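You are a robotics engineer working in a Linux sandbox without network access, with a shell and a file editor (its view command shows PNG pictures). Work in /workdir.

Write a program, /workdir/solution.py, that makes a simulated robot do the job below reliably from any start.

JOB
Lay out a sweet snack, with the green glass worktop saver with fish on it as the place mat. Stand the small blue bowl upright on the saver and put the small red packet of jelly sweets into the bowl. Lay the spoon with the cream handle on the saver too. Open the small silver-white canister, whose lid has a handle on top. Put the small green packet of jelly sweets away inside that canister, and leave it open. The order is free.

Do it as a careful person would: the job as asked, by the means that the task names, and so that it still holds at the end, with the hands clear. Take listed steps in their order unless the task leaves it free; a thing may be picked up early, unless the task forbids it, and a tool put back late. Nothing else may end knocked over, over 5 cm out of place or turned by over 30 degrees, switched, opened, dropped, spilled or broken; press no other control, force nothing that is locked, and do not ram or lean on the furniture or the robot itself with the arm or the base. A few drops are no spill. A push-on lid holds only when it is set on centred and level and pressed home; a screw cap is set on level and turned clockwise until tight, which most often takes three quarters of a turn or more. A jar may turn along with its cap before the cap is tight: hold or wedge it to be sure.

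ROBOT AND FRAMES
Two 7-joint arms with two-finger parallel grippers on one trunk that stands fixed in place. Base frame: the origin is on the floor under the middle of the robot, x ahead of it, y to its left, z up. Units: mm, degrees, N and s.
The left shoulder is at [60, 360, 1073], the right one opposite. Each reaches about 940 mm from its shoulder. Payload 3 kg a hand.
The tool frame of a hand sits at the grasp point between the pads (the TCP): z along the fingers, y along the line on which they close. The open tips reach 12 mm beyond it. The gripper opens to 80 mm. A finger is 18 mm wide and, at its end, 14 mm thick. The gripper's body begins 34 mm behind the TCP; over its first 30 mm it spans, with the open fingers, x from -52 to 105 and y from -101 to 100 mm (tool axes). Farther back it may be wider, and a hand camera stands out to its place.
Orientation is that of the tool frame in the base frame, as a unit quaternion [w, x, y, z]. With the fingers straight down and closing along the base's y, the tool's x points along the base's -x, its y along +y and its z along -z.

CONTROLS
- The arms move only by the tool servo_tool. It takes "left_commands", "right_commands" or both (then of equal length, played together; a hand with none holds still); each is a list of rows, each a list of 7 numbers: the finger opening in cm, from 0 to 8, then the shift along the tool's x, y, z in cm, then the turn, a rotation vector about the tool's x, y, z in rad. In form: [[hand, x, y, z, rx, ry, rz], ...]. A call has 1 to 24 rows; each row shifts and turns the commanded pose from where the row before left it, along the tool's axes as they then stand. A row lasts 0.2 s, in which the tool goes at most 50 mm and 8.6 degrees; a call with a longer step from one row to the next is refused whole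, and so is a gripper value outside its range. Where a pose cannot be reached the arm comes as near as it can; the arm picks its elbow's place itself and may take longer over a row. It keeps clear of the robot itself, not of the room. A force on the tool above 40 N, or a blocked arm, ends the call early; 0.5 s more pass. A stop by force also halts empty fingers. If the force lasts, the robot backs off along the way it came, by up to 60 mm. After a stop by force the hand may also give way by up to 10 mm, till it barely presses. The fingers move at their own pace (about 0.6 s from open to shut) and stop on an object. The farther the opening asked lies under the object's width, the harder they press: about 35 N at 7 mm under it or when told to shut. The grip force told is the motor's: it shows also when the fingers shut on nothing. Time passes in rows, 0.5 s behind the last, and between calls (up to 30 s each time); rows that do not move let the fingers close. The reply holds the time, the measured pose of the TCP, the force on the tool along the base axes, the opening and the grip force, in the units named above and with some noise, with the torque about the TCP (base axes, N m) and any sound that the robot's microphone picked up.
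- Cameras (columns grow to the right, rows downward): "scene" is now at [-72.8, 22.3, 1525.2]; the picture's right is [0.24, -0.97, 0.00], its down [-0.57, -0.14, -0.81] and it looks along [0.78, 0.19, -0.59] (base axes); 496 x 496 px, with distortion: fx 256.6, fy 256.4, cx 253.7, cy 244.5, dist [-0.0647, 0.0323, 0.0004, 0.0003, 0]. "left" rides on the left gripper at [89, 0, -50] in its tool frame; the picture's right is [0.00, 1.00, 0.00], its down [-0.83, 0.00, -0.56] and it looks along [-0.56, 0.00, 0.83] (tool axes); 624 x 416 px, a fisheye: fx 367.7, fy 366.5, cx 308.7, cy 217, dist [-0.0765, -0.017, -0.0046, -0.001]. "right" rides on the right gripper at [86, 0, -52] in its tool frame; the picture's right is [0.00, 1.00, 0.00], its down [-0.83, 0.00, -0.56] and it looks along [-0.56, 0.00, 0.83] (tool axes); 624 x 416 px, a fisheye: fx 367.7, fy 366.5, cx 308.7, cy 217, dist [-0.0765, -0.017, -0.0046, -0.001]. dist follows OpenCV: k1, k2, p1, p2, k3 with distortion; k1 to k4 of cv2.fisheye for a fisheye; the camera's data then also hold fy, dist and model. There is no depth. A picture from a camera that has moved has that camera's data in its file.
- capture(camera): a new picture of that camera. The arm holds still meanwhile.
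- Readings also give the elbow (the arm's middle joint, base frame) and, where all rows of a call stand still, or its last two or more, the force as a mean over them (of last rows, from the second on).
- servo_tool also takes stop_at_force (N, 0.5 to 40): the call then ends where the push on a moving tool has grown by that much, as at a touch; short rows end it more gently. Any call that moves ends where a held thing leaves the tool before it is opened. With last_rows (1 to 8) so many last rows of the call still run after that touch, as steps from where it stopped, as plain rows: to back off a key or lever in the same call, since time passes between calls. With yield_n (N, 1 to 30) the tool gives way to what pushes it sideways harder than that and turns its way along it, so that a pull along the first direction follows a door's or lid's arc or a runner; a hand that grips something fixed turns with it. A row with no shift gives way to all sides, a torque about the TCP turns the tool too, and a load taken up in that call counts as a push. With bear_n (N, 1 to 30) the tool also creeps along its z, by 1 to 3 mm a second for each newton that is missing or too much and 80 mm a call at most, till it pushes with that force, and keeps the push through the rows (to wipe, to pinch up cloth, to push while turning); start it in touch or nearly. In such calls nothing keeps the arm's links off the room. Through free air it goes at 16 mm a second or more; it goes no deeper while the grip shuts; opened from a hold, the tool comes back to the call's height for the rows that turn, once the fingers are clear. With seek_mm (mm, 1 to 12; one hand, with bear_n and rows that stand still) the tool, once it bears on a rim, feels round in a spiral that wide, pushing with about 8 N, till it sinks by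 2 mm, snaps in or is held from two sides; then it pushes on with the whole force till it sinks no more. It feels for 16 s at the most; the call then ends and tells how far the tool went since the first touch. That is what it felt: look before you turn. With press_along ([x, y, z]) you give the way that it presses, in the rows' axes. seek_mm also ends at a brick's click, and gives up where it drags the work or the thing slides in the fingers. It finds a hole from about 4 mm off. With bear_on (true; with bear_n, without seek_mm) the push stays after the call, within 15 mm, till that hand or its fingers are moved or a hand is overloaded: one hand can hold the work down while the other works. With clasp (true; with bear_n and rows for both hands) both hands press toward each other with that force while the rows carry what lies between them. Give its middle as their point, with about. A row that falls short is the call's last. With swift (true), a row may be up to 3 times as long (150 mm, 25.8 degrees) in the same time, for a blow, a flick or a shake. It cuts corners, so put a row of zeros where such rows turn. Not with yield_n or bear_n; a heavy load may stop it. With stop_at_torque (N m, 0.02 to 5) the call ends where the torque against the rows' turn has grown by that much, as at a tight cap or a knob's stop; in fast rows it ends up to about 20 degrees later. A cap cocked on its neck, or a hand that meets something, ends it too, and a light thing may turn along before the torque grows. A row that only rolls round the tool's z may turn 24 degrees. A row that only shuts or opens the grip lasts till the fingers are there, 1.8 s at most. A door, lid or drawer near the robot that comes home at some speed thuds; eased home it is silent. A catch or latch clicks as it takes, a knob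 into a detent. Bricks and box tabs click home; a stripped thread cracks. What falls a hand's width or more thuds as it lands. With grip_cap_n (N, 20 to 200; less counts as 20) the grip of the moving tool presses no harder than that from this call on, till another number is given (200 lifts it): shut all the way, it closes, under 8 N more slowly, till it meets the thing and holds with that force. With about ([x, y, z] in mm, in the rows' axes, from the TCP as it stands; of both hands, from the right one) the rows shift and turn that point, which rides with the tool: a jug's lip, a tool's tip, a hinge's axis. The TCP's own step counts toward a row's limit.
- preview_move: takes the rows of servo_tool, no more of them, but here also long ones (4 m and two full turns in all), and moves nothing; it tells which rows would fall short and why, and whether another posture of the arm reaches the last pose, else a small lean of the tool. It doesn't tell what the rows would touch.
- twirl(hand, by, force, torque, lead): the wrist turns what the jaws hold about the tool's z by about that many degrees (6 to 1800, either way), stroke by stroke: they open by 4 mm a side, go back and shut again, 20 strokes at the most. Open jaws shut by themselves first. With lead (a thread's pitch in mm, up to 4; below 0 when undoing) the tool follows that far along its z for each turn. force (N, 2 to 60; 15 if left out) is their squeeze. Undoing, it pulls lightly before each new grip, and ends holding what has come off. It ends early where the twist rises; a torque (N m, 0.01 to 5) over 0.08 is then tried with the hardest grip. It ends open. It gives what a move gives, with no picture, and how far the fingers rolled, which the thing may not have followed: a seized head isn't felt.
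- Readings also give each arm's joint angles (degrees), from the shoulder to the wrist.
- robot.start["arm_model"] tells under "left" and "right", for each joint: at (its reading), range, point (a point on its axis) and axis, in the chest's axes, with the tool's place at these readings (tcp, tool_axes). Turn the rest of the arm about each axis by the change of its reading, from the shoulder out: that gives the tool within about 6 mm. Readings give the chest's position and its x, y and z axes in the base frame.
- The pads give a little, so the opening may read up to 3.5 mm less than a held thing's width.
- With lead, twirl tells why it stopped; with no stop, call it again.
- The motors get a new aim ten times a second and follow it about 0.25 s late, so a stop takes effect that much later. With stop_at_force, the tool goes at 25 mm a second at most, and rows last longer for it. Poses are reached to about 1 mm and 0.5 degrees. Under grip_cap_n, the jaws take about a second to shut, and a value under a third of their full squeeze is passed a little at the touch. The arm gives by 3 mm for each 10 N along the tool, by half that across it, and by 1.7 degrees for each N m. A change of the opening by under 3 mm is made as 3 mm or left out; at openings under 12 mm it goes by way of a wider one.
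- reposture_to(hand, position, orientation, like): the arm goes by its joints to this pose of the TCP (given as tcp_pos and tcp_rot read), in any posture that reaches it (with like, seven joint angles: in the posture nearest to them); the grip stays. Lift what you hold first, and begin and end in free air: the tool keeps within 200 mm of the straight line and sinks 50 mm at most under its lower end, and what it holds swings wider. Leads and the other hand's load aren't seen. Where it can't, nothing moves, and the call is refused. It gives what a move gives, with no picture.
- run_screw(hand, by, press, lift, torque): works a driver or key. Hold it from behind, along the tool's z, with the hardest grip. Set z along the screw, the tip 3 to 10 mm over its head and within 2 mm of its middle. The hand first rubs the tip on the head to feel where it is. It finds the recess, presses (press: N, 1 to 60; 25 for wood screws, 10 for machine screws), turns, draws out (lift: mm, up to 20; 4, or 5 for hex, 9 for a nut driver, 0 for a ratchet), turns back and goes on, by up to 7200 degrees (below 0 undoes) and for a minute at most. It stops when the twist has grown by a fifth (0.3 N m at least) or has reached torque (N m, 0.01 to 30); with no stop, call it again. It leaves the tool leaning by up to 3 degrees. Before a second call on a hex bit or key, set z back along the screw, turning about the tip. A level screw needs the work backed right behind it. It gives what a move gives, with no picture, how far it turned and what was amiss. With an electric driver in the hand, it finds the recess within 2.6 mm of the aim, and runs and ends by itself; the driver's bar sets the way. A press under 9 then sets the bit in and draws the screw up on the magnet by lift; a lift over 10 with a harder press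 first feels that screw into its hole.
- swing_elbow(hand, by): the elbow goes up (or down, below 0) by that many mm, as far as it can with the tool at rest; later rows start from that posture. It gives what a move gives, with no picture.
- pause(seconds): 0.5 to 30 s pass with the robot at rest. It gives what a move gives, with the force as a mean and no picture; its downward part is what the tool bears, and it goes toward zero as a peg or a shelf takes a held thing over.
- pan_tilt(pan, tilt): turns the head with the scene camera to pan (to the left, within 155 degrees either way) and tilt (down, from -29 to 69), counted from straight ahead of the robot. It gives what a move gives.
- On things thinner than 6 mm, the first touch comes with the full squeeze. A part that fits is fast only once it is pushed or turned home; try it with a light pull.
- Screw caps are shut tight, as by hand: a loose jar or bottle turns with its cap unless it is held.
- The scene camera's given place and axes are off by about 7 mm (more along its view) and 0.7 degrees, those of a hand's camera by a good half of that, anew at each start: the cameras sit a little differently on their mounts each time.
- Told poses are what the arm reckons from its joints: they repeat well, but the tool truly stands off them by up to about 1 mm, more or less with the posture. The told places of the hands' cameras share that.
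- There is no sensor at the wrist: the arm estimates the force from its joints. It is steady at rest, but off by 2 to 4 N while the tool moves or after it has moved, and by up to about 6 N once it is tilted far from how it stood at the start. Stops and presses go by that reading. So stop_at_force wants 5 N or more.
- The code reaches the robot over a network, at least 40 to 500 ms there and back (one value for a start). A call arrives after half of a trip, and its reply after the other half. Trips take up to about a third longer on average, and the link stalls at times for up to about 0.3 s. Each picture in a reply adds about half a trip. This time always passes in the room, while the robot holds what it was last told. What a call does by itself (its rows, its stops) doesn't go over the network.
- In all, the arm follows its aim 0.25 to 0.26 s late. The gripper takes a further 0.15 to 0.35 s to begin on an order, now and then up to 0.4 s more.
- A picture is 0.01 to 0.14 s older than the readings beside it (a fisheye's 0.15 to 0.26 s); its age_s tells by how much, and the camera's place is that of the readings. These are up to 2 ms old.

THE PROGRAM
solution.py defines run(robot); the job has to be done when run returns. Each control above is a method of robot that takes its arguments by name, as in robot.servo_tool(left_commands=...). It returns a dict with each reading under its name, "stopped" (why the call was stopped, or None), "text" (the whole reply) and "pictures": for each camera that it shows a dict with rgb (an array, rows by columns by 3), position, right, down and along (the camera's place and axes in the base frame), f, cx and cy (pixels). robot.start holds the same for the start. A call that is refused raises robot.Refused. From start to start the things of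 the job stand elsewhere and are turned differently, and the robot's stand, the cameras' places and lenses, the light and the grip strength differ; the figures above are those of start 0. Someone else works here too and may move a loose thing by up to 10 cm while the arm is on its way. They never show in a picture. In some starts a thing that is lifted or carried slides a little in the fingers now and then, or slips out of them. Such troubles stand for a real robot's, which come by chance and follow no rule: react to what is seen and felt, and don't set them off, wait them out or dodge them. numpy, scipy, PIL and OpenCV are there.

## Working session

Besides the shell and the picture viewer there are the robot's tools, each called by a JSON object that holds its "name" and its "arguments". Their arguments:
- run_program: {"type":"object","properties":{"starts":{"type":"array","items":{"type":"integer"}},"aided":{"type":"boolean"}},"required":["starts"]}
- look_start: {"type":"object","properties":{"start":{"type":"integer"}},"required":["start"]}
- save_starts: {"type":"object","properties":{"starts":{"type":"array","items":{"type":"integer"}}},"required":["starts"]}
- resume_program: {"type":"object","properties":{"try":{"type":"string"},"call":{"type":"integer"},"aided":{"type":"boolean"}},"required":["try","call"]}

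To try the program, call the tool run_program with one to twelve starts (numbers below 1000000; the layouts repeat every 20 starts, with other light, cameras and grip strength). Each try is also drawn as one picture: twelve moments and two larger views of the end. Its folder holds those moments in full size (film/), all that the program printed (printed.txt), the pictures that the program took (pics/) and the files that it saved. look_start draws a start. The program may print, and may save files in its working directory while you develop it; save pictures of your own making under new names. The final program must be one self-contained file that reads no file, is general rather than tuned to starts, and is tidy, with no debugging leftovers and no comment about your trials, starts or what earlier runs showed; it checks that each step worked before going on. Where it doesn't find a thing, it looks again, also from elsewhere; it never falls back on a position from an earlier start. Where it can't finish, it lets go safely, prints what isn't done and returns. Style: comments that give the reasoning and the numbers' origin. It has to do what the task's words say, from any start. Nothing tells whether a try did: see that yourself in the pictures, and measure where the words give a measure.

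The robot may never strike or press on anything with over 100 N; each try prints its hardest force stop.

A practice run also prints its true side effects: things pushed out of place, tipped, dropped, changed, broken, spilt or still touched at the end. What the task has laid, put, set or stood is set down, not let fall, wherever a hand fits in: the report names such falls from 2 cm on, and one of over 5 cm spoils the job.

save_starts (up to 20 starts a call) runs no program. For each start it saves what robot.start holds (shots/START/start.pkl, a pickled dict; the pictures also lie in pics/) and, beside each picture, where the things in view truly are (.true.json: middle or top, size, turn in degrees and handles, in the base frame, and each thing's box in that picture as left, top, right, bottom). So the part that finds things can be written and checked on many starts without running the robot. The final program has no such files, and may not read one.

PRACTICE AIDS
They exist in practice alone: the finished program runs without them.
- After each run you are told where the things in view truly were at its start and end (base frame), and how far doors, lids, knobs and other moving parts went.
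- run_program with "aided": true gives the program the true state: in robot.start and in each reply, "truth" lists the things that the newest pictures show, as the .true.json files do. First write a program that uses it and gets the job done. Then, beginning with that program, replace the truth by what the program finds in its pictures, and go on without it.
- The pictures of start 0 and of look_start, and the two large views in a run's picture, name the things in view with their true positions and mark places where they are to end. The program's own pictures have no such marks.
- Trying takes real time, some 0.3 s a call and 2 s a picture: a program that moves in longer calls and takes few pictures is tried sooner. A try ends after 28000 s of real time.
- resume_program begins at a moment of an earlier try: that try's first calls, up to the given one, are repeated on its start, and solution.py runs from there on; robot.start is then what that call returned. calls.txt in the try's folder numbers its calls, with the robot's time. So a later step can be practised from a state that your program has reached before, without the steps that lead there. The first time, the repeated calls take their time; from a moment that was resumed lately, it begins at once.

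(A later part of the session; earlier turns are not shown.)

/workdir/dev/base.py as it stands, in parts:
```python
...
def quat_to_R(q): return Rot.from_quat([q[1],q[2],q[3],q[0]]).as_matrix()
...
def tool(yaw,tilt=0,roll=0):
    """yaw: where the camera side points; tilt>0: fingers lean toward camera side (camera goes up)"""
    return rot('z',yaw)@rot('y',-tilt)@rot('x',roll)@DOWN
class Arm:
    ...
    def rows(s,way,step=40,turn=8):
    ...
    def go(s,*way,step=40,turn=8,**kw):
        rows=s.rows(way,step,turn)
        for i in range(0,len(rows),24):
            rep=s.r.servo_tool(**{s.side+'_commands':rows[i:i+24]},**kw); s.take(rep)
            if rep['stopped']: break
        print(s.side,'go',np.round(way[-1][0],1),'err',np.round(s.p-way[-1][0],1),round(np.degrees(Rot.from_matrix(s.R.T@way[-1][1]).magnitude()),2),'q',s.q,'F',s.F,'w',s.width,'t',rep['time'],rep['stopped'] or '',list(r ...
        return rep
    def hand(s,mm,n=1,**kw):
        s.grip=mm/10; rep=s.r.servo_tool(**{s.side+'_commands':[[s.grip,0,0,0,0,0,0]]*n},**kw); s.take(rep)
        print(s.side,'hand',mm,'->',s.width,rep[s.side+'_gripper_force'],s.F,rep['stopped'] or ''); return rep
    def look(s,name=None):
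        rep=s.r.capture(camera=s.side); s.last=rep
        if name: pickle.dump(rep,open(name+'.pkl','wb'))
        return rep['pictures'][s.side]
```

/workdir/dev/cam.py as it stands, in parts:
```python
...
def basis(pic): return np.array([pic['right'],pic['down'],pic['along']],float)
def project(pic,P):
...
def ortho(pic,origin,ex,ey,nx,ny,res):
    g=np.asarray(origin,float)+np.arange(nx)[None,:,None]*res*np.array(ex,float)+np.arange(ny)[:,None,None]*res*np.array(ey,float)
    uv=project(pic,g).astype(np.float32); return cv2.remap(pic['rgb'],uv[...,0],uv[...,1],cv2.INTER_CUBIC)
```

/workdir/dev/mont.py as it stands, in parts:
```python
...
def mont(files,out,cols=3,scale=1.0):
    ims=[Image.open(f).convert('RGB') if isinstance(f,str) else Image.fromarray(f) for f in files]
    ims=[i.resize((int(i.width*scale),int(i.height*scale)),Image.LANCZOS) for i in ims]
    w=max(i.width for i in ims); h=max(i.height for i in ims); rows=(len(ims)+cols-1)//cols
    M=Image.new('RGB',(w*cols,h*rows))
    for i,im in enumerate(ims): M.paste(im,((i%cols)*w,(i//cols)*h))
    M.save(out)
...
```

View /workdir/v/a.png

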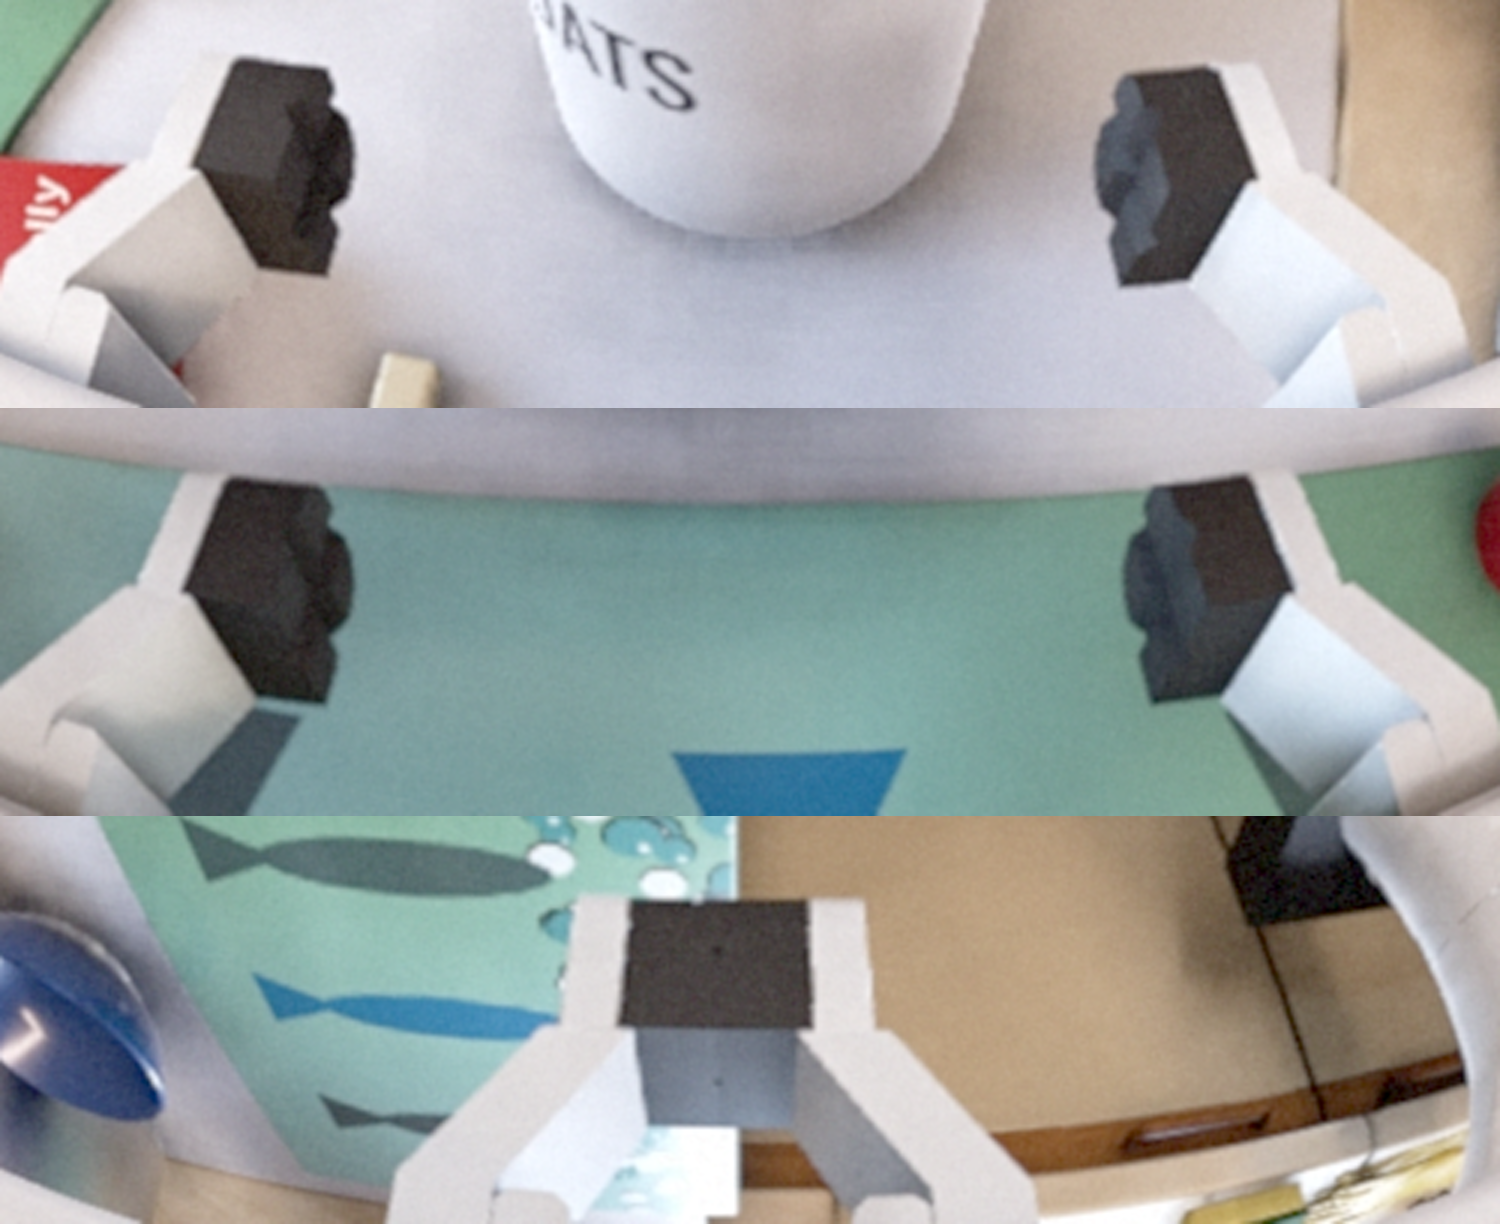

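```bash
cd /workdir; cat > dev/t3.py <<'EOF'
import pickle,sys; sys.path.insert(0,'dev')
from cam import *; from base import *; from mont import mont
out=[]
for s in range(12):
    d=pickle.load(open(f'shots/{s}/start.pkl','rb'))
    for c in ['left','right']:
        p=d['pictures'][c]; R=quat_to_R(d[c+'_tcp_rot']); im=p['rgb'].copy()
        for sg in (-1,1):
            pts=np.array([[9,sg*40,12],[9,sg*48,12],[9,sg*48,-6],[-9,sg*48,-6],[-9,sg*40,-6],[-9,sg*40,12]],float)
            uv=project(p,d[c+'_tcp_pos']+pts@R.T)
            cv2.polylines(im,[np.round(uv).astype(np.int32)],True,(255,0,0))
        out.append(im[270:410,90:530])
mont(out,'v/a.png',4)
EOF
python3 dev/t3.py
```

```text
(no output)
```

View /workdir/v/a.png

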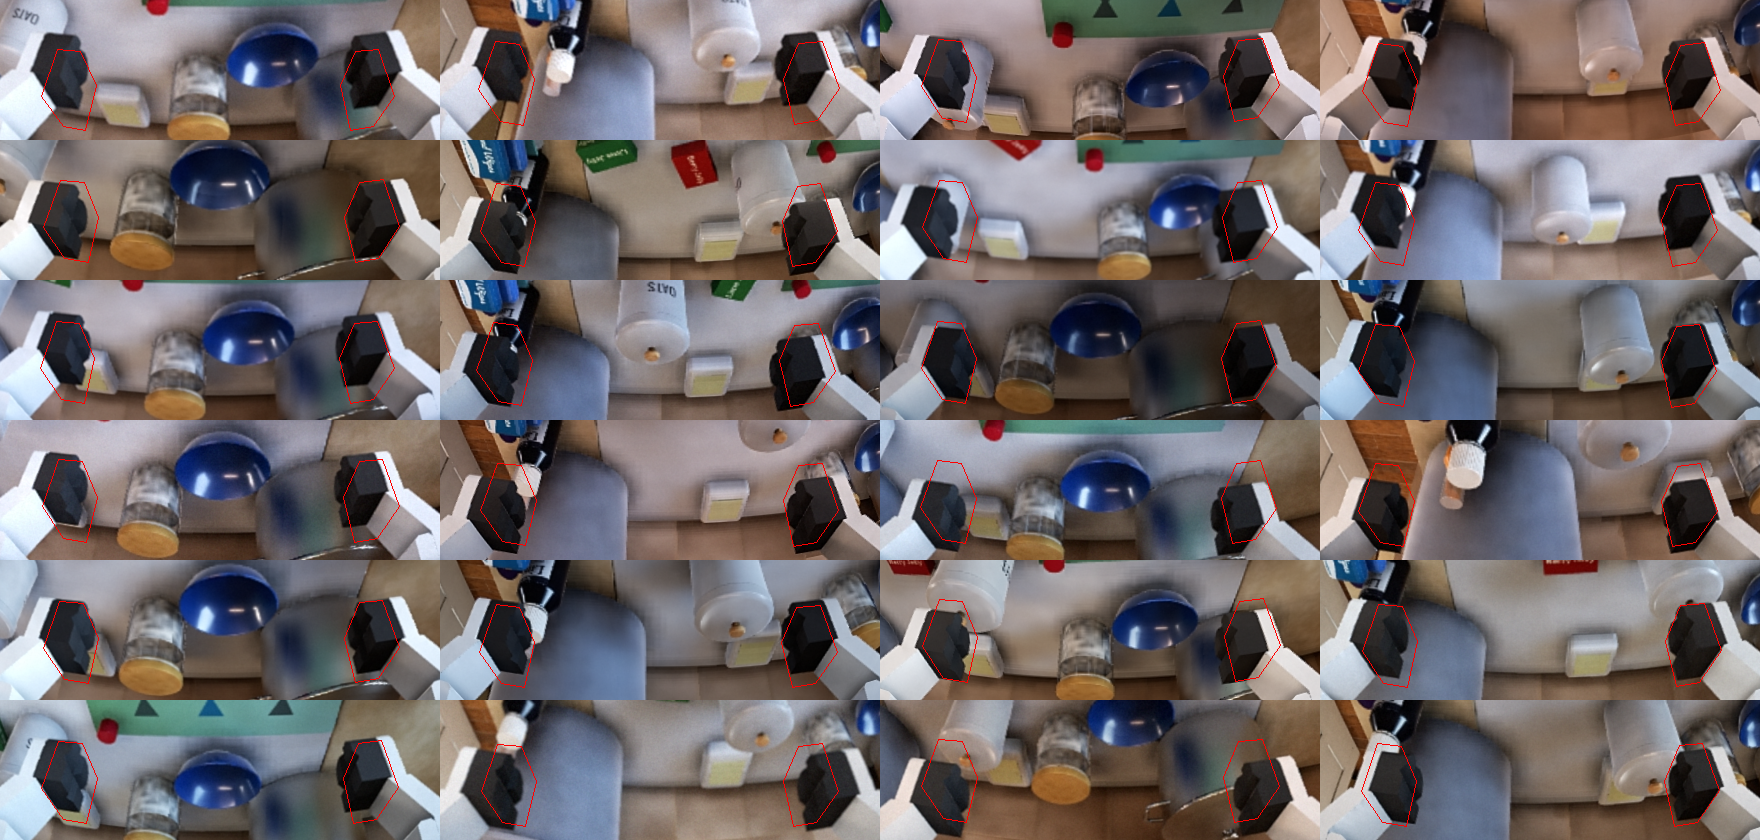

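```bash
cd /workdir; cat > dev/e3.py <<'EOF'
def tr(a,*names):
    a.look()
    for t in a.last['truth']:
        if any(n in t['name'] for n in names): print('      T',t['name'],t['centre'],t['yaw'],t['tilt'],t['foot_top_z'])
def run(robot):
    L,R=Arm(robot,'left'),Arm(robot,'right')
    V=np.array
    T=tool(90,0,-28)
    L.go(([600,340,1150],tool(90)))
    L.hand(40)
    k=V([870-69,340,957.])
    L.go((k-80*T[:,2],T))
    L.go((k,T),step=10,stop_at_force=6)
    tr(L,'bowl'); L.hand(0); tr(L,'bowl')
    L.go((k+[0,0,35],T),step=10); tr(L,'bowl')
    k2=V([640-69,260,957+6.])
    L.go((k2+[0,0,29],T),step=25); tr(L,'bowl')
    L.go((k2+[0,0,-10],T),step=2,stop_at_force=5); tr(L,'bowl')
    L.hand(30); L.go((L.p-80*T[:,2],T),step=15); tr(L,'bowl')
    # red
    L.hand(80)
    T=tool(29)
    L.go(([652,70,1080],T))
    L.go(([652,70,932],T),step=10,stop_at_force=6); L.hand(0); tr(L,'jelly')
    L.go(([652,70,1030],T),step=20); L.go(([640,260,1030],T),step=25); tr(L,'jelly','bowl')
    L.go(([640,260,930],T),step=2,stop_at_force=5); tr(L,'jelly','bowl')
    L.hand(68); tr(L,'jelly','bowl'); L.go(([640,260,1060],T),step=15); tr(L,'jelly','bowl')
    # spoon
    L.hand(45); T=tool(12); u=V([np.cos(np.radians(12)),np.sin(np.radians(12)),0]); k=V([609,-31,923.])+25*u
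    L.go((k+[0,0,130],T)); L.go((k-[0,0,10],T),step=3,stop_at_force=5); L.go((L.p+[0,0,3],T)); L.hand(0); tr(L,'spoon')
    L.go((k+[0,0,120],T),step=20); tr(L,'spoon'); T=tool(0)
    L.go(([660,420,1043],T),step=25); L.go(([660,420,950],T),step=20); L.go(([660,420,915],T),step=2,stop_at_force=5); tr(L,'spoon')
    L.hand(40); L.go(([660,420,1100],T)); tr(L,'spoon')
    L.go(([450,400,1250],T))
    # green
    R.go(([500,-200,1250],tool(-90))); R.go(([500,-200,1150],tool(0)))
    T=tool(46,45); u=V([np.cos(np.radians(46)),np.sin(np.radians(46)),0]); k=V([577,-129,928.])-20*u
    print(robot.preview_move(right_commands=R.rows([(k-100*T[:,2],T),(k,T)],step=100,turn=20))['text'])
    R.go((k-100*T[:,2],T)); R.go((k,T),step=10,stop_at_force=6); R.hand(0); tr(R,'jelly')
    R.go((k+[0,0,100],T),step=15); tr(R,'jelly')
    T=tool(-60,-45)
    R.go(([620,-60,1028],tool(0,0)),([620,-60,1000],T),step=20,turn=6); tr(R,'jelly')
    R.go(([620,-60,960],T),step=2,stop_at_force=5); tr(R,'jelly')
    R.hand(80); tr(R,'jelly'); R.go((R.p-100*T[:,2],T),step=15); tr(R,'jelly')
EOF
cat dev/base.py dev/e3.py > solution.py
```

```text
(no output)
```

{"name": "run_program", "arguments": {"starts": [0], "aided": true}}

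```text
start 0: the program ran to its end; ended at 126 s after 65 calls; force stops 0; side effects: none; picture: runs/006_start0/film.png
truly, at the start (base frame, mm): cereal bowl middle [870.0, 340.0, 938.0], turned 0.0 degrees; glass worktop saver middle [655.0, 335.0, 913.0], turned 0.0 degrees; jelly packet middle [652.0, 70.0, 925.0], turned 29.0 degrees; dessert spoon middle [609.0, -31.0, 914.0], turned -168.0 degrees; canister middle [810.0, -55.0, 977.0], turned -107.0 degrees; jelly packet middle [577.0, -129.0, 925.0], turned -134.0 degrees; bottle top middle [765.0, 165.0, 931.0], turned 0.0 degrees
truly, at the end (base frame, mm): cereal bowl middle [646.0, 261.0, 944.0], turned 1.0 degrees; glass worktop saver middle [655.0, 335.0, 913.0], turned 0.0 degrees; jelly packet middle [641.0, 260.0, 951.0], turned 29.0 degrees; dessert spoon middle [635.0, 420.0, 920.0], turned 180.0 degrees; canister middle [810.0, -55.0, 977.0], turned -107.0 degrees; jelly packet middle [619.0, -58.0, 952.0], turned 32.0 degrees; lid middle [810.0, -55.0, 1053.0], turned -107.0 degrees; wipes pack middle [700.0, -350.0, 964.0]; wipes pack middle [725.0, -355.0, 994.0]; kitchen scale middle [670.0, -357.0, 929.0], turned 0.0 degrees; medicine bottle cap middle [833.0, -316.0, 1068.0], turned -50.0 degrees; medicine bottle middle [833.0, -316.0, 996.0], turned -50.0 degrees; kitchen scale tare button middle [582.0, -402.0, 938.0], slid to -0.0 (shut 0.0, open 3.0); bottle top middle [765.0, 165.0, 931.0], turned 0.0 degrees; end cupboard top drawer middle [768.0, -236.0, 751.0], slid to 0.0 (shut 0.0, open 380.0); bread crock middle [1048.0, -305.0, 1061.0], turned 0.0 degrees
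truly, parts that move: dishwasher program dial turns from 0 (shut) to 240 (open) degrees: 0 at the start, 0 to 0 on the way, 0 at the end; end cupboard top drawer slides from 0 (shut) to 380 (open) mm: 0 at the start, 0 to 0 on the way, 0 at the end; kitchen scale tare button slides from 0 (shut) to 3 (open) mm: -0 at the start, -0 to -0 on the way, -0 at the end; kettle switch turns from 0 (shut) to 14 (open) degrees: 0 at the start, 0 to 0 on the way, 0 at the end; kettle lid turns from 0 (shut) to 82 (open) degrees: -0 at the start, -0 to -0 on the way, -0 at the end
7 q [13.4, 8.7, -20.0, 103.9, 2.7, 67.9, -187.7] F [ 1.1  0.7 -0.5] w 40.0 t 89.9  []
      T dessert spoon [635.0, 420.0, 920.0] 180.0 0 [916.0, 925.0]
left go [ 450  400 1250] err [ 0.  -2.3 -1.1] 0.58 q [16.0, -31.1, -15.7, 121.8, -8.2, 87.9, -177.1] F [ 0.4  0.6 -0.4] w 40.0 t 92.6  []
right go [ 500 -200 1250] err [-0.2  0.4  0.2] 0.3 q [23.7, -16.0, -3.2, 109.6, -0.7, 86.5, -69.5] F [ 3.7  0.8 -0.5] w 79.9 t 95.7  []
right go [ 500 -200 1150] err [ 0.6 -0.3  1.1] 0.16 q [33.6, -16.8, -12.2, 124.5, -3.8, 72.0, -156.8] F [-0.4  2.3 -0.7] w 79.9 t 98.8  []
every row is in reach
right go [ 514.  -194.3  998.7] err [ 0.3  0.7 -0. ] 0.46 q [86.0, -27.7, -75.5, 160.7, -12.4, -9.9, -209.9] F [2.6 0.4 2.3] w 79.9 t 101.5  []
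right go [ 563.1 -143.4  928. ] err [-0.3 -0.2 -1. ] 0.09 q [138.5, -25.7, -124.1, 148.5, -19.2, -20.6, -201.0] F [ 1.2  0.5 -2.4] w 79.9 t 106.2  []
right hand 0 -> 59.8 35.6 [ 1.3  0.4 -2.3] 
      T jelly packet [641.0, 260.0, 951.0] 29.0 8 [931.0, 972.0]
      T jelly packet [577.0, -129.0, 925.0] -134.0 0 [910.0, 940.0]
right go [ 563.1 -143.4 1028. ] err [ 0.3 -0.4  0.6] 0.22 q [101.8, -24.2, -86.9, 147.6, -29.9, -4.2, -188.4] F [ 1.6  2.2 -3.9] w 59.8 t 110.7  []
      T jelly packet [641.0, 260.0, 951.0] 29.0 8 [931.0, 972.0]
      T jelly packet [577.0, -129.0, 1026.0] -134.0 0 [1011.0, 1041.0]
right go [ 620  -60 1000] err [-0.9  0.5 -0.4] 0.34 q [144.6, -46.3, -114.5, 100.9, 4.4, 62.0, -99.0] F [ 3.3  0.2 -1.3] w 59.8 t 116.6  []
      T jelly packet [641.0, 260.0, 951.0] 29.0 8 [931.0, 972.0]
      T jelly packet [618.0, -58.0, 979.0] -139.0 90 [936.0, 1022.0]
right go [620 -60 960] err [-0.6  0.7 13.3] 0.16 q [145.6, -48.5, -115.9, 101.5, 2.6, 60.0, -99.4] F [ 0.6  0.9 -2. ] w 59.8 t 120.9 stopped in row 16 (right hand): the force on the tool changed by as much as was asked; the commanded pose now lies on the row's line, as far along as the tool got []
      T jelly packet [641.0, 260.0, 951.0] 29.0 8 [931.0, 972.0]
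      T jelly packet [619.0, -58.0, 953.0] -149.0 90 [910.0, 995.0]
right hand 80 -> 79.9 0.0 [ 0.2  0.8 -2.1] 
      T jelly packet [641.0, 260.0, 951.0] 29.0 8 [931.0, 972.0]
      T jelly packet [619.0, -58.0, 952.0] 32.0 90 [910.0, 995.0]
right go [ 654.8 -120.6 1044.1] err [ 0.2 -0.6  0.5] 0.26 q [141.1, -46.1, -114.0, 92.3, 3.5, 72.8, -99.6] F [ 1.3  0.6 -1.6] w 79.9 t 125.1  []
      T jelly packet [641.0, 260.0, 951.0] 29.0 8 [931.0, 972.0]
      T jelly packet [619.0, -58.0, 952.0] 32.0 90 [910.0, 995.0]
```

```bash
cd /workdir; cut -c1-175 $(ls -d runs/* | tail -1)/printed.txt
```

```text
left go [ 600  340 1150] err [-0.1 -0.4  0.5] 0.41 q [10.4, -3.7, -8.0, 111.1, -0.7, 72.8, -87.7] F [-0.7 -0.2  0.2] w 79.9 t 3.1  []
left hand 40 -> 40.0 0.0 [ 0.4  0.1 -0.4] 
left go [ 763.4  340.  1027.6] err [0.9 0.  0.4] 0.41 q [8.7, 18.7, -7.3, 110.4, 2.5, 23.0, -89.3] F [-1.1 -0.8 -0.2] w 40.0 t 6.4  []
left go [801. 340. 957.] err [-0.6  0.1  0.1] 0.16 q [6.3, 30.5, -4.9, 103.3, 4.2, 18.4, -91.2] F [-0.3 -1.3 -0.6] w 40.0 t 10.4  []
      T cereal bowl [870.0, 340.0, 938.0] 0.0 0 [910.0, 966.0]
left hand 0 -> 6.5 34.9 [-0.8 -1.7  0.2] 
      T cereal bowl [871.0, 339.0, 947.0] -1.0 7 [909.0, 984.0]
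left go [801. 340. 992.] err [-0.5 -0.2 -0.1] 0.3 q [6.5, 27.4, -5.3, 102.4, 3.3, 22.5, -90.5] F [ 0.1 -1.6 -2.9] w 6.5 t 14.9  []
      T cereal bowl [871.0, 339.0, 981.0] -1.0 7 [943.0, 1019.0]
left go [571. 260. 992.] err [ 0.4 -1.4 -2.2] 0.33 q [19.6, -4.9, -11.2, 147.6, -28.8, 10.5, -54.6] F [ 0.2  0.1 -3.1] w 6.5 t 17.9  []
      T cereal bowl [642.0, 258.0, 979.0] -1.0 7 [941.0, 1018.0]
left go [571. 260. 953.] err [0.4 0.5 6.3] 0.38 q [17.4, -0.2, -10.8, 147.5, -36.7, 5.7, -47.5] F [-1.2  0.  -0.3] w 6.5 t 22.9 stopped in row 19 (left hand): the force on the
      T cereal bowl [642.0, 260.0, 949.0] -1.0 8 [910.0, 988.0]
left hand 30 -> 29.5 0.0 [-0.4 -0.8  0.6] 
left go [ 533.8  260.4 1028.8] err [ 0.3  0.8 -0.9] 0.16 q [21.2, -16.2, -11.3, 152.7, -26.5, 17.2, -56.8] F [ 0.6 -2.3 -0.3] w 29.5 t 27.1  []
      T cereal bowl [646.0, 261.0, 944.0] 1.0 0 [916.0, 972.0]
left hand 80 -> 79.6 0.0 [-0.2 -1.8 -1. ] 
left go [ 652   70 1080] err [-0.7  0.   1.6] 0.39 q [36.6, 19.6, -12.3, 91.0, 4.6, 69.8, -128.0] F [ 0.5 -1.1 -0.7] w 79.6 t 31.7  []
left go [652  70 932] err [ 1.  -0.2 -1.5] 0.36 q [36.6, 28.5, -12.0, 100.8, 7.7, 51.4, -129.8] F [-0.7 -0.5 -3.2] w 79.6 t 38.4  []
left hand 0 -> 59.8 34.9 [ 0.4 -1.8 -0.4] 
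      T jelly packet [653.0, 69.0, 925.0] 29.0 0 [910.0, 940.0]
      T jelly packet [577.0, -129.0, 925.0] -134.0 0 [910.0, 940.0]
left go [ 652   70 1030] err [-1.2  0.  -0.1] 0.49 q [36.5, 21.3, -11.8, 96.3, 4.6, 62.6, -127.9] F [ 0.2  0.9 -2.3] w 59.8 t 42.3  []
left go [ 640  260 1030] err [-0.3  0.2 -0.4] 0.29 q [25.3, 9.5, -16.3, 113.2, 3.4, 57.7, -143.3] F [-0.6 -0.7 -1. ] w 59.8 t 44.6  []
      T cereal bowl [646.0, 261.0, 944.0] 1.0 0 [916.0, 972.0]
      T jelly packet [639.0, 260.0, 1023.0] 29.0 0 [1008.0, 1038.0]
      T jelly packet [577.0, -129.0, 925.0] -134.0 0 [910.0, 940.0]
left go [640 260 930] err [-0.1 -0.2 33.5] 0.25 q [27.5, 14.7, -18.5, 116.9, 6.3, 49.3, -145.3] F [ 1.4 -2.4 -0.8] w 59.8 t 53.4 stopped in row 11 (left hand): the force on th
      T cereal bowl [646.0, 261.0, 944.0] 1.0 0 [916.0, 972.0]
      T jelly packet [639.0, 259.0, 957.0] 29.0 0 [942.0, 973.0]
      T jelly packet [577.0, -129.0, 925.0] -134.0 0 [910.0, 940.0]
left hand 68 -> 67.7 0.0 [ 0.6 -2.6 -0.7] 
      T cereal bowl [646.0, 261.0, 944.0] 1.0 0 [916.0, 972.0]
      T jelly packet [641.0, 260.0, 951.0] 29.0 8 [931.0, 972.0]
      T jelly packet [577.0, -129.0, 925.0] -134.0 0 [910.0, 940.0]
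left go [ 640  260 1060] err [-0.3  0.3  0.8] 0.31 q [27.2, 7.7, -18.2, 110.7, 2.9, 61.9, -143.5] F [-0.3 -0.1 -1.4] w 67.7 t 57.6  []
      T cereal bowl [646.0, 261.0, 944.0] 1.0 0 [916.0, 972.0]
      T jelly packet [641.0, 260.0, 951.0] 29.0 8 [931.0, 972.0]
      T jelly packet [577.0, -129.0, 925.0] -134.0 0 [910.0, 940.0]
left hand 45 -> 44.6 0.1 [-0.3  0.  -1.3] 
left go [ 633.5  -25.8 1053. ] err [0.6 0.1 0.1] 0.17 q [39.9, 26.8, -7.6, 84.0, 3.5, 69.4, -136.1] F [0.1 0.2 0.1] w 44.6 t 61.6  []
left go [633.5 -25.8 913. ] err [ 0.3 -0.4  9.2] 0.13 q [39.9, 34.2, -7.2, 92.2, 5.1, 53.9, -137.1] F [-0.9 -0.4 -0.2] w 44.6 t 72.3 stopped in row 22 (left hand): the force o
left go [633.8 -26.2 925.2] err [ 0.1 -0.1  0.3] 0.13 q [39.9, 33.9, -7.2, 92.1, 5.0, 54.2, -137.1] F [ 0.7  1.  -0.7] w 44.6 t 73.2  []
left hand 0 -> 13.0 35.0 [-0.1  0.6 -1.6] 
      T dessert spoon [610.0, -32.0, 915.0] -168.0 0 [910.0, 919.0]
left go [ 633.5  -25.8 1043. ] err [ 0.7  0.7 -0.1] 0.37 q [39.0, 27.1, -6.4, 84.9, 2.8, 68.3, -135.8] F [-0.5  0.8 -1.4] w 13.0 t 77.4  []
      T dessert spoon [610.0, -30.0, 1032.0] -168.0 1 [1027.0, 1037.0]
left go [ 660  420 1043] err [-0.4 -0.7 -1.7] 0.38 q [12.9, 11.5, -19.7, 108.9, 4.5, 60.4, -188.4] F [-0.1 -0.6 -1.8] w 13.0 t 82.0  []
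left go [660 420 950] err [ 0.8 -0.2  0.4] 0.23 q [13.9, 18.6, -20.7, 113.9, 8.6, 49.0, -191.6] F [-0.4 -0.2 -0.1] w 13.0 t 83.8  []
left go [660 420 915] err [ 0.6  0.  21.4] 0.99 q [12.9, 19.8, -19.7, 114.2, 10.1, 47.7, -193.0] F [ 0.3 -0.9  3. ] w 13.0 t 86.5 stopped in row 10 (left hand): the force on t
      T dessert spoon [636.0, 420.0, 926.0] 180.0 1 [921.0, 931.0]
left hand 40 -> 40.0 0.1 [ 0.9 -0.1  2.6] 
left go [ 660  420 1100] err [-1.1 -1.5 -0.4] 0.57 q [13.4, 8.7, -20.0, 103.9, 2.7, 67.9, -187.7] F [ 1.1  0.7 -0.5] w 40.0 t 89.9  []
      T dessert spoon [635.0, 420.0, 920.0] 180.0 0 [916.0, 925.0]
left go [ 450  400 1250] err [ 0.  -2.3 -1.1] 0.58 q [16.0, -31.1, -15.7, 121.8, -8.2, 87.9, -177.1] F [ 0.4  0.6 -0.4] w 40.0 t 92.6  []
right go [ 500 -200 1250] err [-0.2  0.4  0.2] 0.3 q [23.7, -16.0, -3.2, 109.6, -0.7, 86.5, -69.5] F [ 3.7  0.8 -0.5] w 79.9 t 95.7  []
right go [ 500 -200 1150] err [ 0.6 -0.3  1.1] 0.16 q [33.6, -16.8, -12.2, 124.5, -3.8, 72.0, -156.8] F [-0.4  2.3 -0.7] w 79.9 t 98.8  []
every row is in reach
right go [ 514.  -194.3  998.7] err [ 0.3  0.7 -0. ] 0.46 q [86.0, -27.7, -75.5, 160.7, -12.4, -9.9, -209.9] F [2.6 0.4 2.3] w 79.9 t 101.5  []
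right go [ 563.1 -143.4  928. ] err [-0.3 -0.2 -1. ] 0.09 q [138.5, -25.7, -124.1, 148.5, -19.2, -20.6, -201.0] F [ 1.2  0.5 -2.4] w 79.9 t 106.2  []
right hand 0 -> 59.8 35.6 [ 1.3  0.4 -2.3] 
      T jelly packet [641.0, 260.0, 951.0] 29.0 8 [931.0, 972.0]
      T jelly packet [577.0, -129.0, 925.0] -134.0 0 [910.0, 940.0]
right go [ 563.1 -143.4 1028. ] err [ 0.3 -0.4  0.6] 0.22 q [101.8, -24.2, -86.9, 147.6, -29.9, -4.2, -188.4] F [ 1.6  2.2 -3.9] w 59.8 t 110.7  []
      T jelly packet [641.0, 260.0, 951.0] 29.0 8 [931.0, 972.0]
      T jelly packet [577.0, -129.0, 1026.0] -134.0 0 [1011.0, 1041.0]
right go [ 620  -60 1000] err [-0.9  0.5 -0.4] 0.34 q [144.6, -46.3, -114.5, 100.9, 4.4, 62.0, -99.0] F [ 3.3  0.2 -1.3] w 59.8 t 116.6  []
      T jelly packet [641.0, 260.0, 951.0] 29.0 8 [931.0, 972.0]
      T jelly packet [618.0, -58.0, 979.0] -139.0 90 [936.0, 1022.0]
right go [620 -60 960] err [-0.6  0.7 13.3] 0.16 q [145.6, -48.5, -115.9, 101.5, 2.6, 60.0, -99.4] F [ 0.6  0.9 -2. ] w 59.8 t 120.9 stopped in row 16 (right hand): the force 
      T jelly packet [641.0, 260.0, 951.0] 29.0 8 [931.0, 972.0]
      T jelly packet [619.0, -58.0, 953.0] -149.0 90 [910.0, 995.0]
right hand 80 -> 79.9 0.0 [ 0.2  0.8 -2.1] 
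      T jelly packet [641.0, 260.0, 951.0] 29.0 8 [931.0, 972.0]
      T jelly packet [619.0, -58.0, 952.0] 32.0 90 [910.0, 995.0]
right go [ 654.8 -120.6 1044.1] err [ 0.2 -0.6  0.5] 0.26 q [141.1, -46.1, -114.0, 92.3, 3.5, 72.8, -99.6] F [ 1.3  0.6 -1.6] w 79.9 t 125.1  []
      T jelly packet [641.0, 260.0, 951.0] 29.0 8 [931.0, 972.0]
      T jelly packet [619.0, -58.0, 952.0] 32.0 90 [910.0, 995.0]
```

```bash
cd /workdir; cat > dev/t4.py <<'EOF'
import pickle,sys; sys.path.insert(0,'dev')
from cam import *; from base import *; from mont import mont
from scipy.optimize import minimize
from scipy.ndimage import map_coordinates
def outline(par,w):
    xw,zt,zr,yo,yi=par
    # edges: (start,end) going round the pad; third = offset toward outside
    E=[([xw,yo,zt],[xw,yo,zr],[0,1,0],8),([xw,yo,zr],[-xw,yo,zr],[0,1,0],8),([xw,yi,zt],[xw,yo,zt],[0,0,1],4),([-xw,yi,zr],[-xw,yo,zr],[-1,0,0],4)]
    P=[];N=[]
    for a,b,n,k in E:
        t=np.linspace(.15,.85,k)[:,None]
        p=np.array(a)*(1-t)+np.array(b)*t+[0,w/2,0]
        for s in (1,-1): P.append(p*[1,s,1]); N.append(np.tile(np.array(n)*[1,s,1],(k,1)))
    return np.vstack(P),np.vstack(N)
def prep(pic):
    g=np.log(pic['rgb'].astype(np.float32).mean(2)+20); return g
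def score(pic,g,p,R,par,w,D,off):
    P,N=outline(par,w)
    a=project(pic,p+((P+off*N)[None]-D[:,None])@R.T); b=project(pic,p+((P-off*N)[None]-D[:,None])@R.T)
    f=lambda q: map_coordinates(g,[q[...,1],q[...,0]],order=1,mode='nearest')
    return np.clip(f(a)-f(b),-1,1).mean(1)
def fit(pic,p,R,par,w):
    g=prep(pic); d=np.zeros(3)
    B=basis(pic)@R
    for span,n,off in((12,17,1.2),(1.5,7,.5),(.5,7,.35)):
        s=np.linspace(-span,span,n); D=d+np.stack(np.meshgrid(s,s,s),-1).reshape(-1,3)@B
        sc=score(pic,g,p,R,par,w,D,off); d=D[sc.argmax()]
    return d,sc.max()
if __name__=='__main__':
    S=[]
    for s in range(20):
        d=pickle.load(open(f'shots/{s}/start.pkl','rb'))
        for c in ['left','right']: S.append((d['pictures'][c],np.array(d[c+'_tcp_pos']),quat_to_R(d[c+'_tcp_rot']),d[c+'_width']))
    par=np.array([8.75,12,-5.5,8.5,1.5])
    for it in range(4):
        F=[fit(pic,p,R,par,w) for pic,p,R,w in S]; Ds=np.array([f[0] for f in F])
        print(par.round(2),Ds.mean(0).round(2),Ds.std(0).round(2),np.mean([f[1] for f in F]),np.min([f[1] for f in F]))
        G=[prep(s[0]) for s in S]
        def obj(v):
            pr=np.array([v[0],12,v[1],v[2],1.5])
            return -np.mean([score(pic,g,p,R,pr,w,(d+v[3:6])[None],.35)[0] for (pic,p,R,w),g,d in zip(S,G,Ds)])
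        v0=np.r_[par[0],par[2],par[3],0,0,0]
        r=minimize(obj,v0,method='Nelder-Mead',options=dict(initial_simplex=np.vstack([v0,v0+.5*np.eye(6)]),maxfev=300))
        par=np.array([r.x[0],12,r.x[1],r.x[2],1.5])
    print(Ds.round(1)[:8])
    out=[]
    for (pic,p,R,w),d in list(zip(S,Ds))[:8]:
        im=cv2.resize(pic['rgb'],None,fx=2,fy=2)
        for u,v in project(pic,p+(outline(par,w)[0]-d)@R.T): cv2.circle(im,(int(u*2+1),int(v*2+1)),1,(255,0,0),-1)
        out.append(im[540:820,180:1060])
    mont(out,'v/a.png',2)
EOF
time python3 dev/t4.py
```

```text
[ 8.75 12.   -5.5   8.5   1.5 ] [-1.8   0.75  0.08] [3.17 2.19 3.53] 0.6106683 0.5123949
[ 9.52 12.   -2.1   9.18  1.5 ] [-0.09  0.76  2.72] [3.19 2.21 3.55] 0.77472144 0.59009427
[ 9.54 12.   -1.91  8.87  1.5 ] [-0.57  0.76  3.17] [3.18 2.2  3.53] 0.7788208 0.59160095
[ 9.54 12.   -1.83  8.65  1.5 ] [-0.94  0.74  3.46] [3.16 2.19 3.52] 0.77997905 0.59401804
[[-7.1  0.7  0. ]
 [-0.9  2.5 -3.4]
 [-1.1  2.2  0.1]
 [ 1.7 -0.  -3.3]
 [-4.4  1.5  5.3]
 [-0.4  1.7  7.4]
 [-1.9  5.2  4.6]
 [-2.5  1.8 -0.7]]
real	0m36.758s
user	0m35.242s
sys	0m1.413s
```

View /workdir/v/a.png

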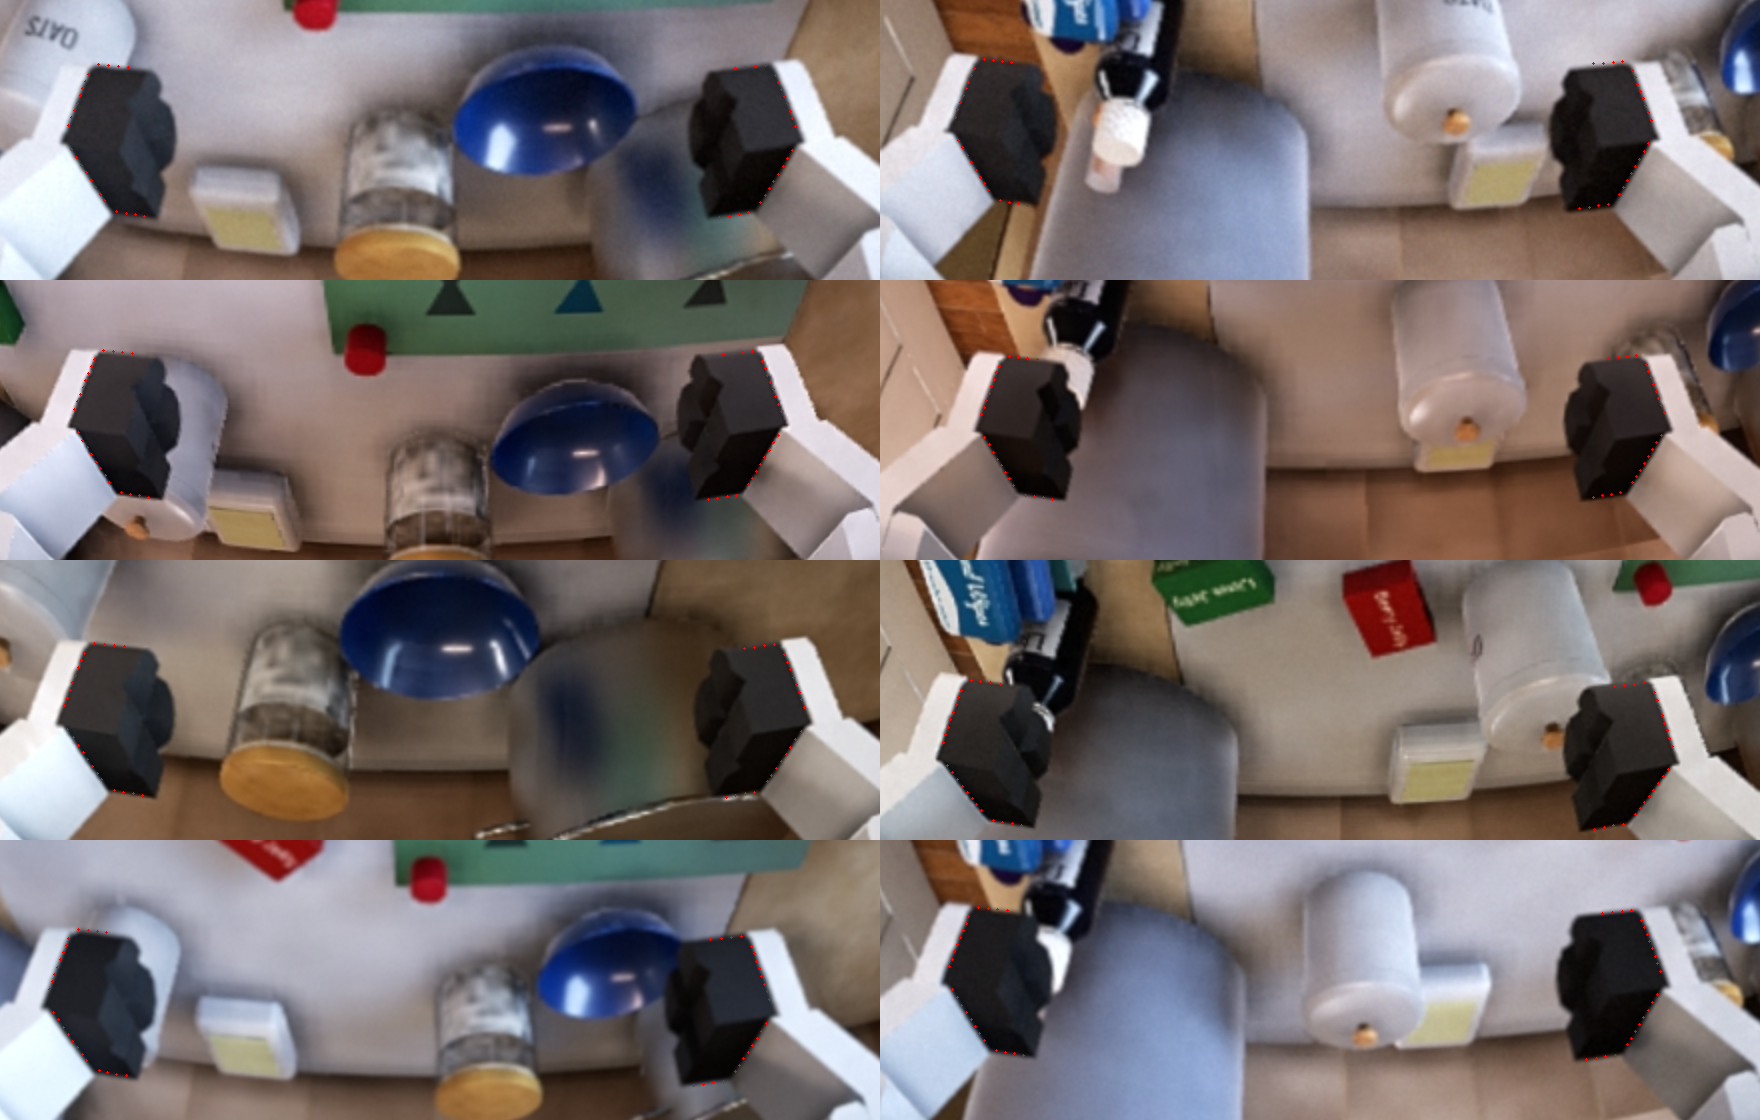

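```bash
cd /workdir; cat > dev/t5.py <<'EOF'
import pickle,sys; sys.path.insert(0,'dev')
import t4
from t4 import *
def outline(par,w):
    B=[9,par[0],par[1]];C=[9,par[2],par[3]];D=[-9,par[4],par[5]];A=[9,1.5,par[1]];E_=[-9,1.5,par[5]]
    E=[(B,C,[0,1,0],8),(C,D,[0,1,0],8),(A,B,[0,0,1],5),(E_,D,[-1,0,0],5)]
    P=[];N=[]
    for a,b,n,k in E:
        t=np.linspace(.15,.85,k)[:,None]
        p=np.array(a)*(1-t)+np.array(b)*t+[0,w/2,0]
        for s in (1,-1): P.append(p*[1,s,1]); N.append(np.tile(np.array(n)*[1,s,1],(k,1)))
    return np.vstack(P),np.vstack(N)
t4.outline=outline
S=[]
for s in range(20):
    d=pickle.load(open(f'shots/{s}/start.pkl','rb'))
    for c in ['left','right']: S.append((d['pictures'][c],np.array(d[c+'_tcp_pos']),quat_to_R(d[c+'_tcp_rot']),d[c+'_width']))
G=[prep(s[0]) for s in S]
par=np.array([8.7,9,8.7,-5,8.7,-5.])
for it in range(4):
    F=[fit(pic,p,R,par,w) for pic,p,R,w in S]; Ds=np.array([f[0] for f in F])
    print(par.round(2),Ds.mean(0).round(2),Ds.std(0).round(2),np.mean([f[1] for f in F]),np.min([f[1] for f in F]))
    Ds-=Ds.mean(0)*[1,0,1]
    def obj(v): return -np.mean([score(pic,g,p,R,v,w,d[None],.35)[0] for (pic,p,R,w),g,d in zip(S,G,Ds)])
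    par=minimize(obj,par,method='Nelder-Mead',options=dict(initial_simplex=np.vstack([par,par+.7*np.eye(6)]),maxfev=400)).x
print(par.round(2))
EOF
time python3 dev/t5.py
```

```text
[ 8.7  9.   8.7 -5.   8.7 -5. ] [-1.3   0.76  0.36] [3.18 2.19 3.52] 0.71603394 0.5623468
[ 9.56  9.76  9.61 -4.41  8.91 -5.03] [0.   0.77 0.01] [3.2  2.22 3.57] 0.75038517 0.5572585
[ 9.57  9.73  9.62 -4.4   8.84 -5.08] [-0.    0.76 -0.  ] [3.22 2.22 3.55] 0.7518741 0.5585814
[ 9.57  9.72  9.63 -4.38  8.82 -5.1 ] [-0.    0.76 -0.  ] [3.22 2.22 3.55] 0.7520803 0.55875355
[ 9.57  9.72  9.63 -4.38  8.82 -5.1 ]
real	0m30.772s
user	0m28.639s
sys	0m2.288s
```

{"name": "save_starts", "arguments": {"starts": [20,21,22,23,24,25,26,27,28,29,30,31,32,33,34,35,36,37,38,39]}}

```text
shots/20: start.pkl, pics/000_scene.true.json, pics/000_right.true.json, pics/000_left.true.json
shots/21: start.pkl, pics/000_scene.true.json, pics/000_right.true.json, pics/000_left.true.json
shots/22: start.pkl, pics/000_scene.true.json, pics/000_right.true.json, pics/000_left.true.json
shots/23: start.pkl, pics/000_scene.true.json, pics/000_right.true.json, pics/000_left.true.json
shots/24: start.pkl, pics/000_scene.true.json, pics/000_right.true.json, pics/000_left.true.json
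shots/25: start.pkl, pics/000_scene.true.json, pics/000_right.true.json, pics/000_left.true.json
shots/26: start.pkl, pics/000_scene.true.json, pics/000_right.true.json, pics/000_left.true.json
shots/27: start.pkl, pics/000_scene.true.json, pics/000_right.true.json, pics/000_left.true.json
shots/28: start.pkl, pics/000_scene.true.json, pics/000_right.true.json, pics/000_left.true.json
shots/29: start.pkl, pics/000_scene.true.json, pics/000_right.true.json, pics/000_left.true.json
shots/30: start.pkl, pics/000_scene.true.json, pics/000_right.true.json, pics/000_left.true.json
shots/31: start.pkl, pics/000_scene.true.json, pics/000_right.true.json, pics/000_left.true.json
shots/32: start.pkl, pics/000_scene.true.json, pics/000_right.true.json, pics/000_left.true.json
shots/33: start.pkl, pics/000_scene.true.json, pics/000_right.true.json, pics/000_left.true.json
shots/34: start.pkl, pics/000_scene.true.json, pics/000_right.true.json, pics/000_left.true.json
shots/35: start.pkl, pics/000_scene.true.json, pics/000_right.true.json, pics/000_left.true.json
shots/36: start.pkl, pics/000_scene.true.json, pics/000_right.true.json, pics/000_left.true.json
shots/37: start.pkl, pics/000_scene.true.json, pics/000_right.true.json, pics/000_left.true.json
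shots/38: start.pkl, pics/000_scene.true.json, pics/000_right.true.json, pics/000_left.true.json
shots/39: start.pkl, pics/000_scene.true.json, pics/000_right.true.json, pics/000_left.true.json
```

```bash
cd /workdir; cat > dev/t6.py <<'EOF'
import pickle,sys; sys.path.insert(0,'dev')
from cam import *; from base import *; from mont import mont
out=[]
for s in [0,3,5,7,8,9,15,16,17]:
    d=pickle.load(open(f'shots/{s}/start.pkl','rb'))
    ims=[ortho(d['pictures'][c],[1300,850,910],[0,-1,0],[-1,0,0],600,370,2.4) for c in ['left','right']]
    im=ims[0].copy(); im[:,300:]=ims[1][:,300:]
    for x in range(500,1301,100):
        v=int((1300-x)/2.4); cv2.line(im,(0,v),(599,v),(255,255,0),1); cv2.putText(im,str(x),(0,v),0,0.35,(255,0,0))
    for y in range(-400,801,200):
        u=int((850-y)/2.4); cv2.line(im,(u,0),(u,369),(255,255,0),1); cv2.putText(im,str(y),(u,366),0,0.35,(255,0,0))
    cv2.putText(im,str(s),(40,30),0,0.8,(255,0,0),2)
    out.append(im)
mont(out,'v/a.png',3)
import json
for s in (0,20,7,27):
    d=pickle.load(open(f'shots/{s}/start.pkl','rb')); print(s,d['left_tcp_pos'],[(t['name'][:5],t['centre'][:2]) for t in json.load(open(f'shots/{s}/pics/000_scene.true.json'))['things']])
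EOF
python3 dev/t6.py
```

```text
0 [485.4, 249.5, 1266.9] [('cerea', [870.0, 340.0]), ('glass', [655.0, 335.0]), ('jelly', [652.0, 70.0]), ('desse', [609.0, -31.0]), ('canis', [810.0, -55.0]), ('jelly', [577.0, -129.0]), ('bottl', [765.0, 165.0])]
20 [472.4, 232.2, 1341.5] [('cerea', [870.0, 340.0]), ('glass', [655.0, 335.0]), ('jelly', [652.0, 70.0]), ('desse', [609.0, -31.0]), ('canis', [810.0, -55.0]), ('jelly', [577.0, -129.0]), ('lid', [810.0, -55.0])]
7 [504.3, 234.7, 1280.3] [('cerea', [905.0, 253.0]), ('glass', [690.0, 248.0]), ('jelly', [713.0, -47.0]), ('desse', [573.0, -77.0]), ('canis', [811.0, -184.0]), ('jelly', [688.0, -228.0]), ('medic', [833.0, -366.0]), ('lid', [811.0, -184.0]), ('wipes', [725.0, -405.0]), ('wipes', [700.0, -400.0]), ('kitch', [670.0, -407.0]), ('kitch', [582.0, -452.0]), ('medic', [833.0, -366.0]), ('sun l', [883.0, -390.0]), ('woode', [1045.0, -355.0]), ('bread', [1045.0, -355.0])]
27 [615.9, 230.9, 1255.6] [('cerea', [905.0, 253.0]), ('glass', [690.0, 248.0]), ('jelly', [713.0, -47.0]), ('desse', [573.0, -77.0]), ('canis', [811.0, -184.0]), ('jelly', [688.0, -228.0]), ('lid', [811.0, -184.0]), ('medic', [833.0, -366.0]), ('bottl', [800.0, 78.0]), ('wipes', [725.0, -405.0]), ('wipes', [700.0, -400.0]), ('lid', [985.0, 133.0]), ('kitch', [582.0, -452.0]), ('kitch', [670.0, -407.0])]
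```

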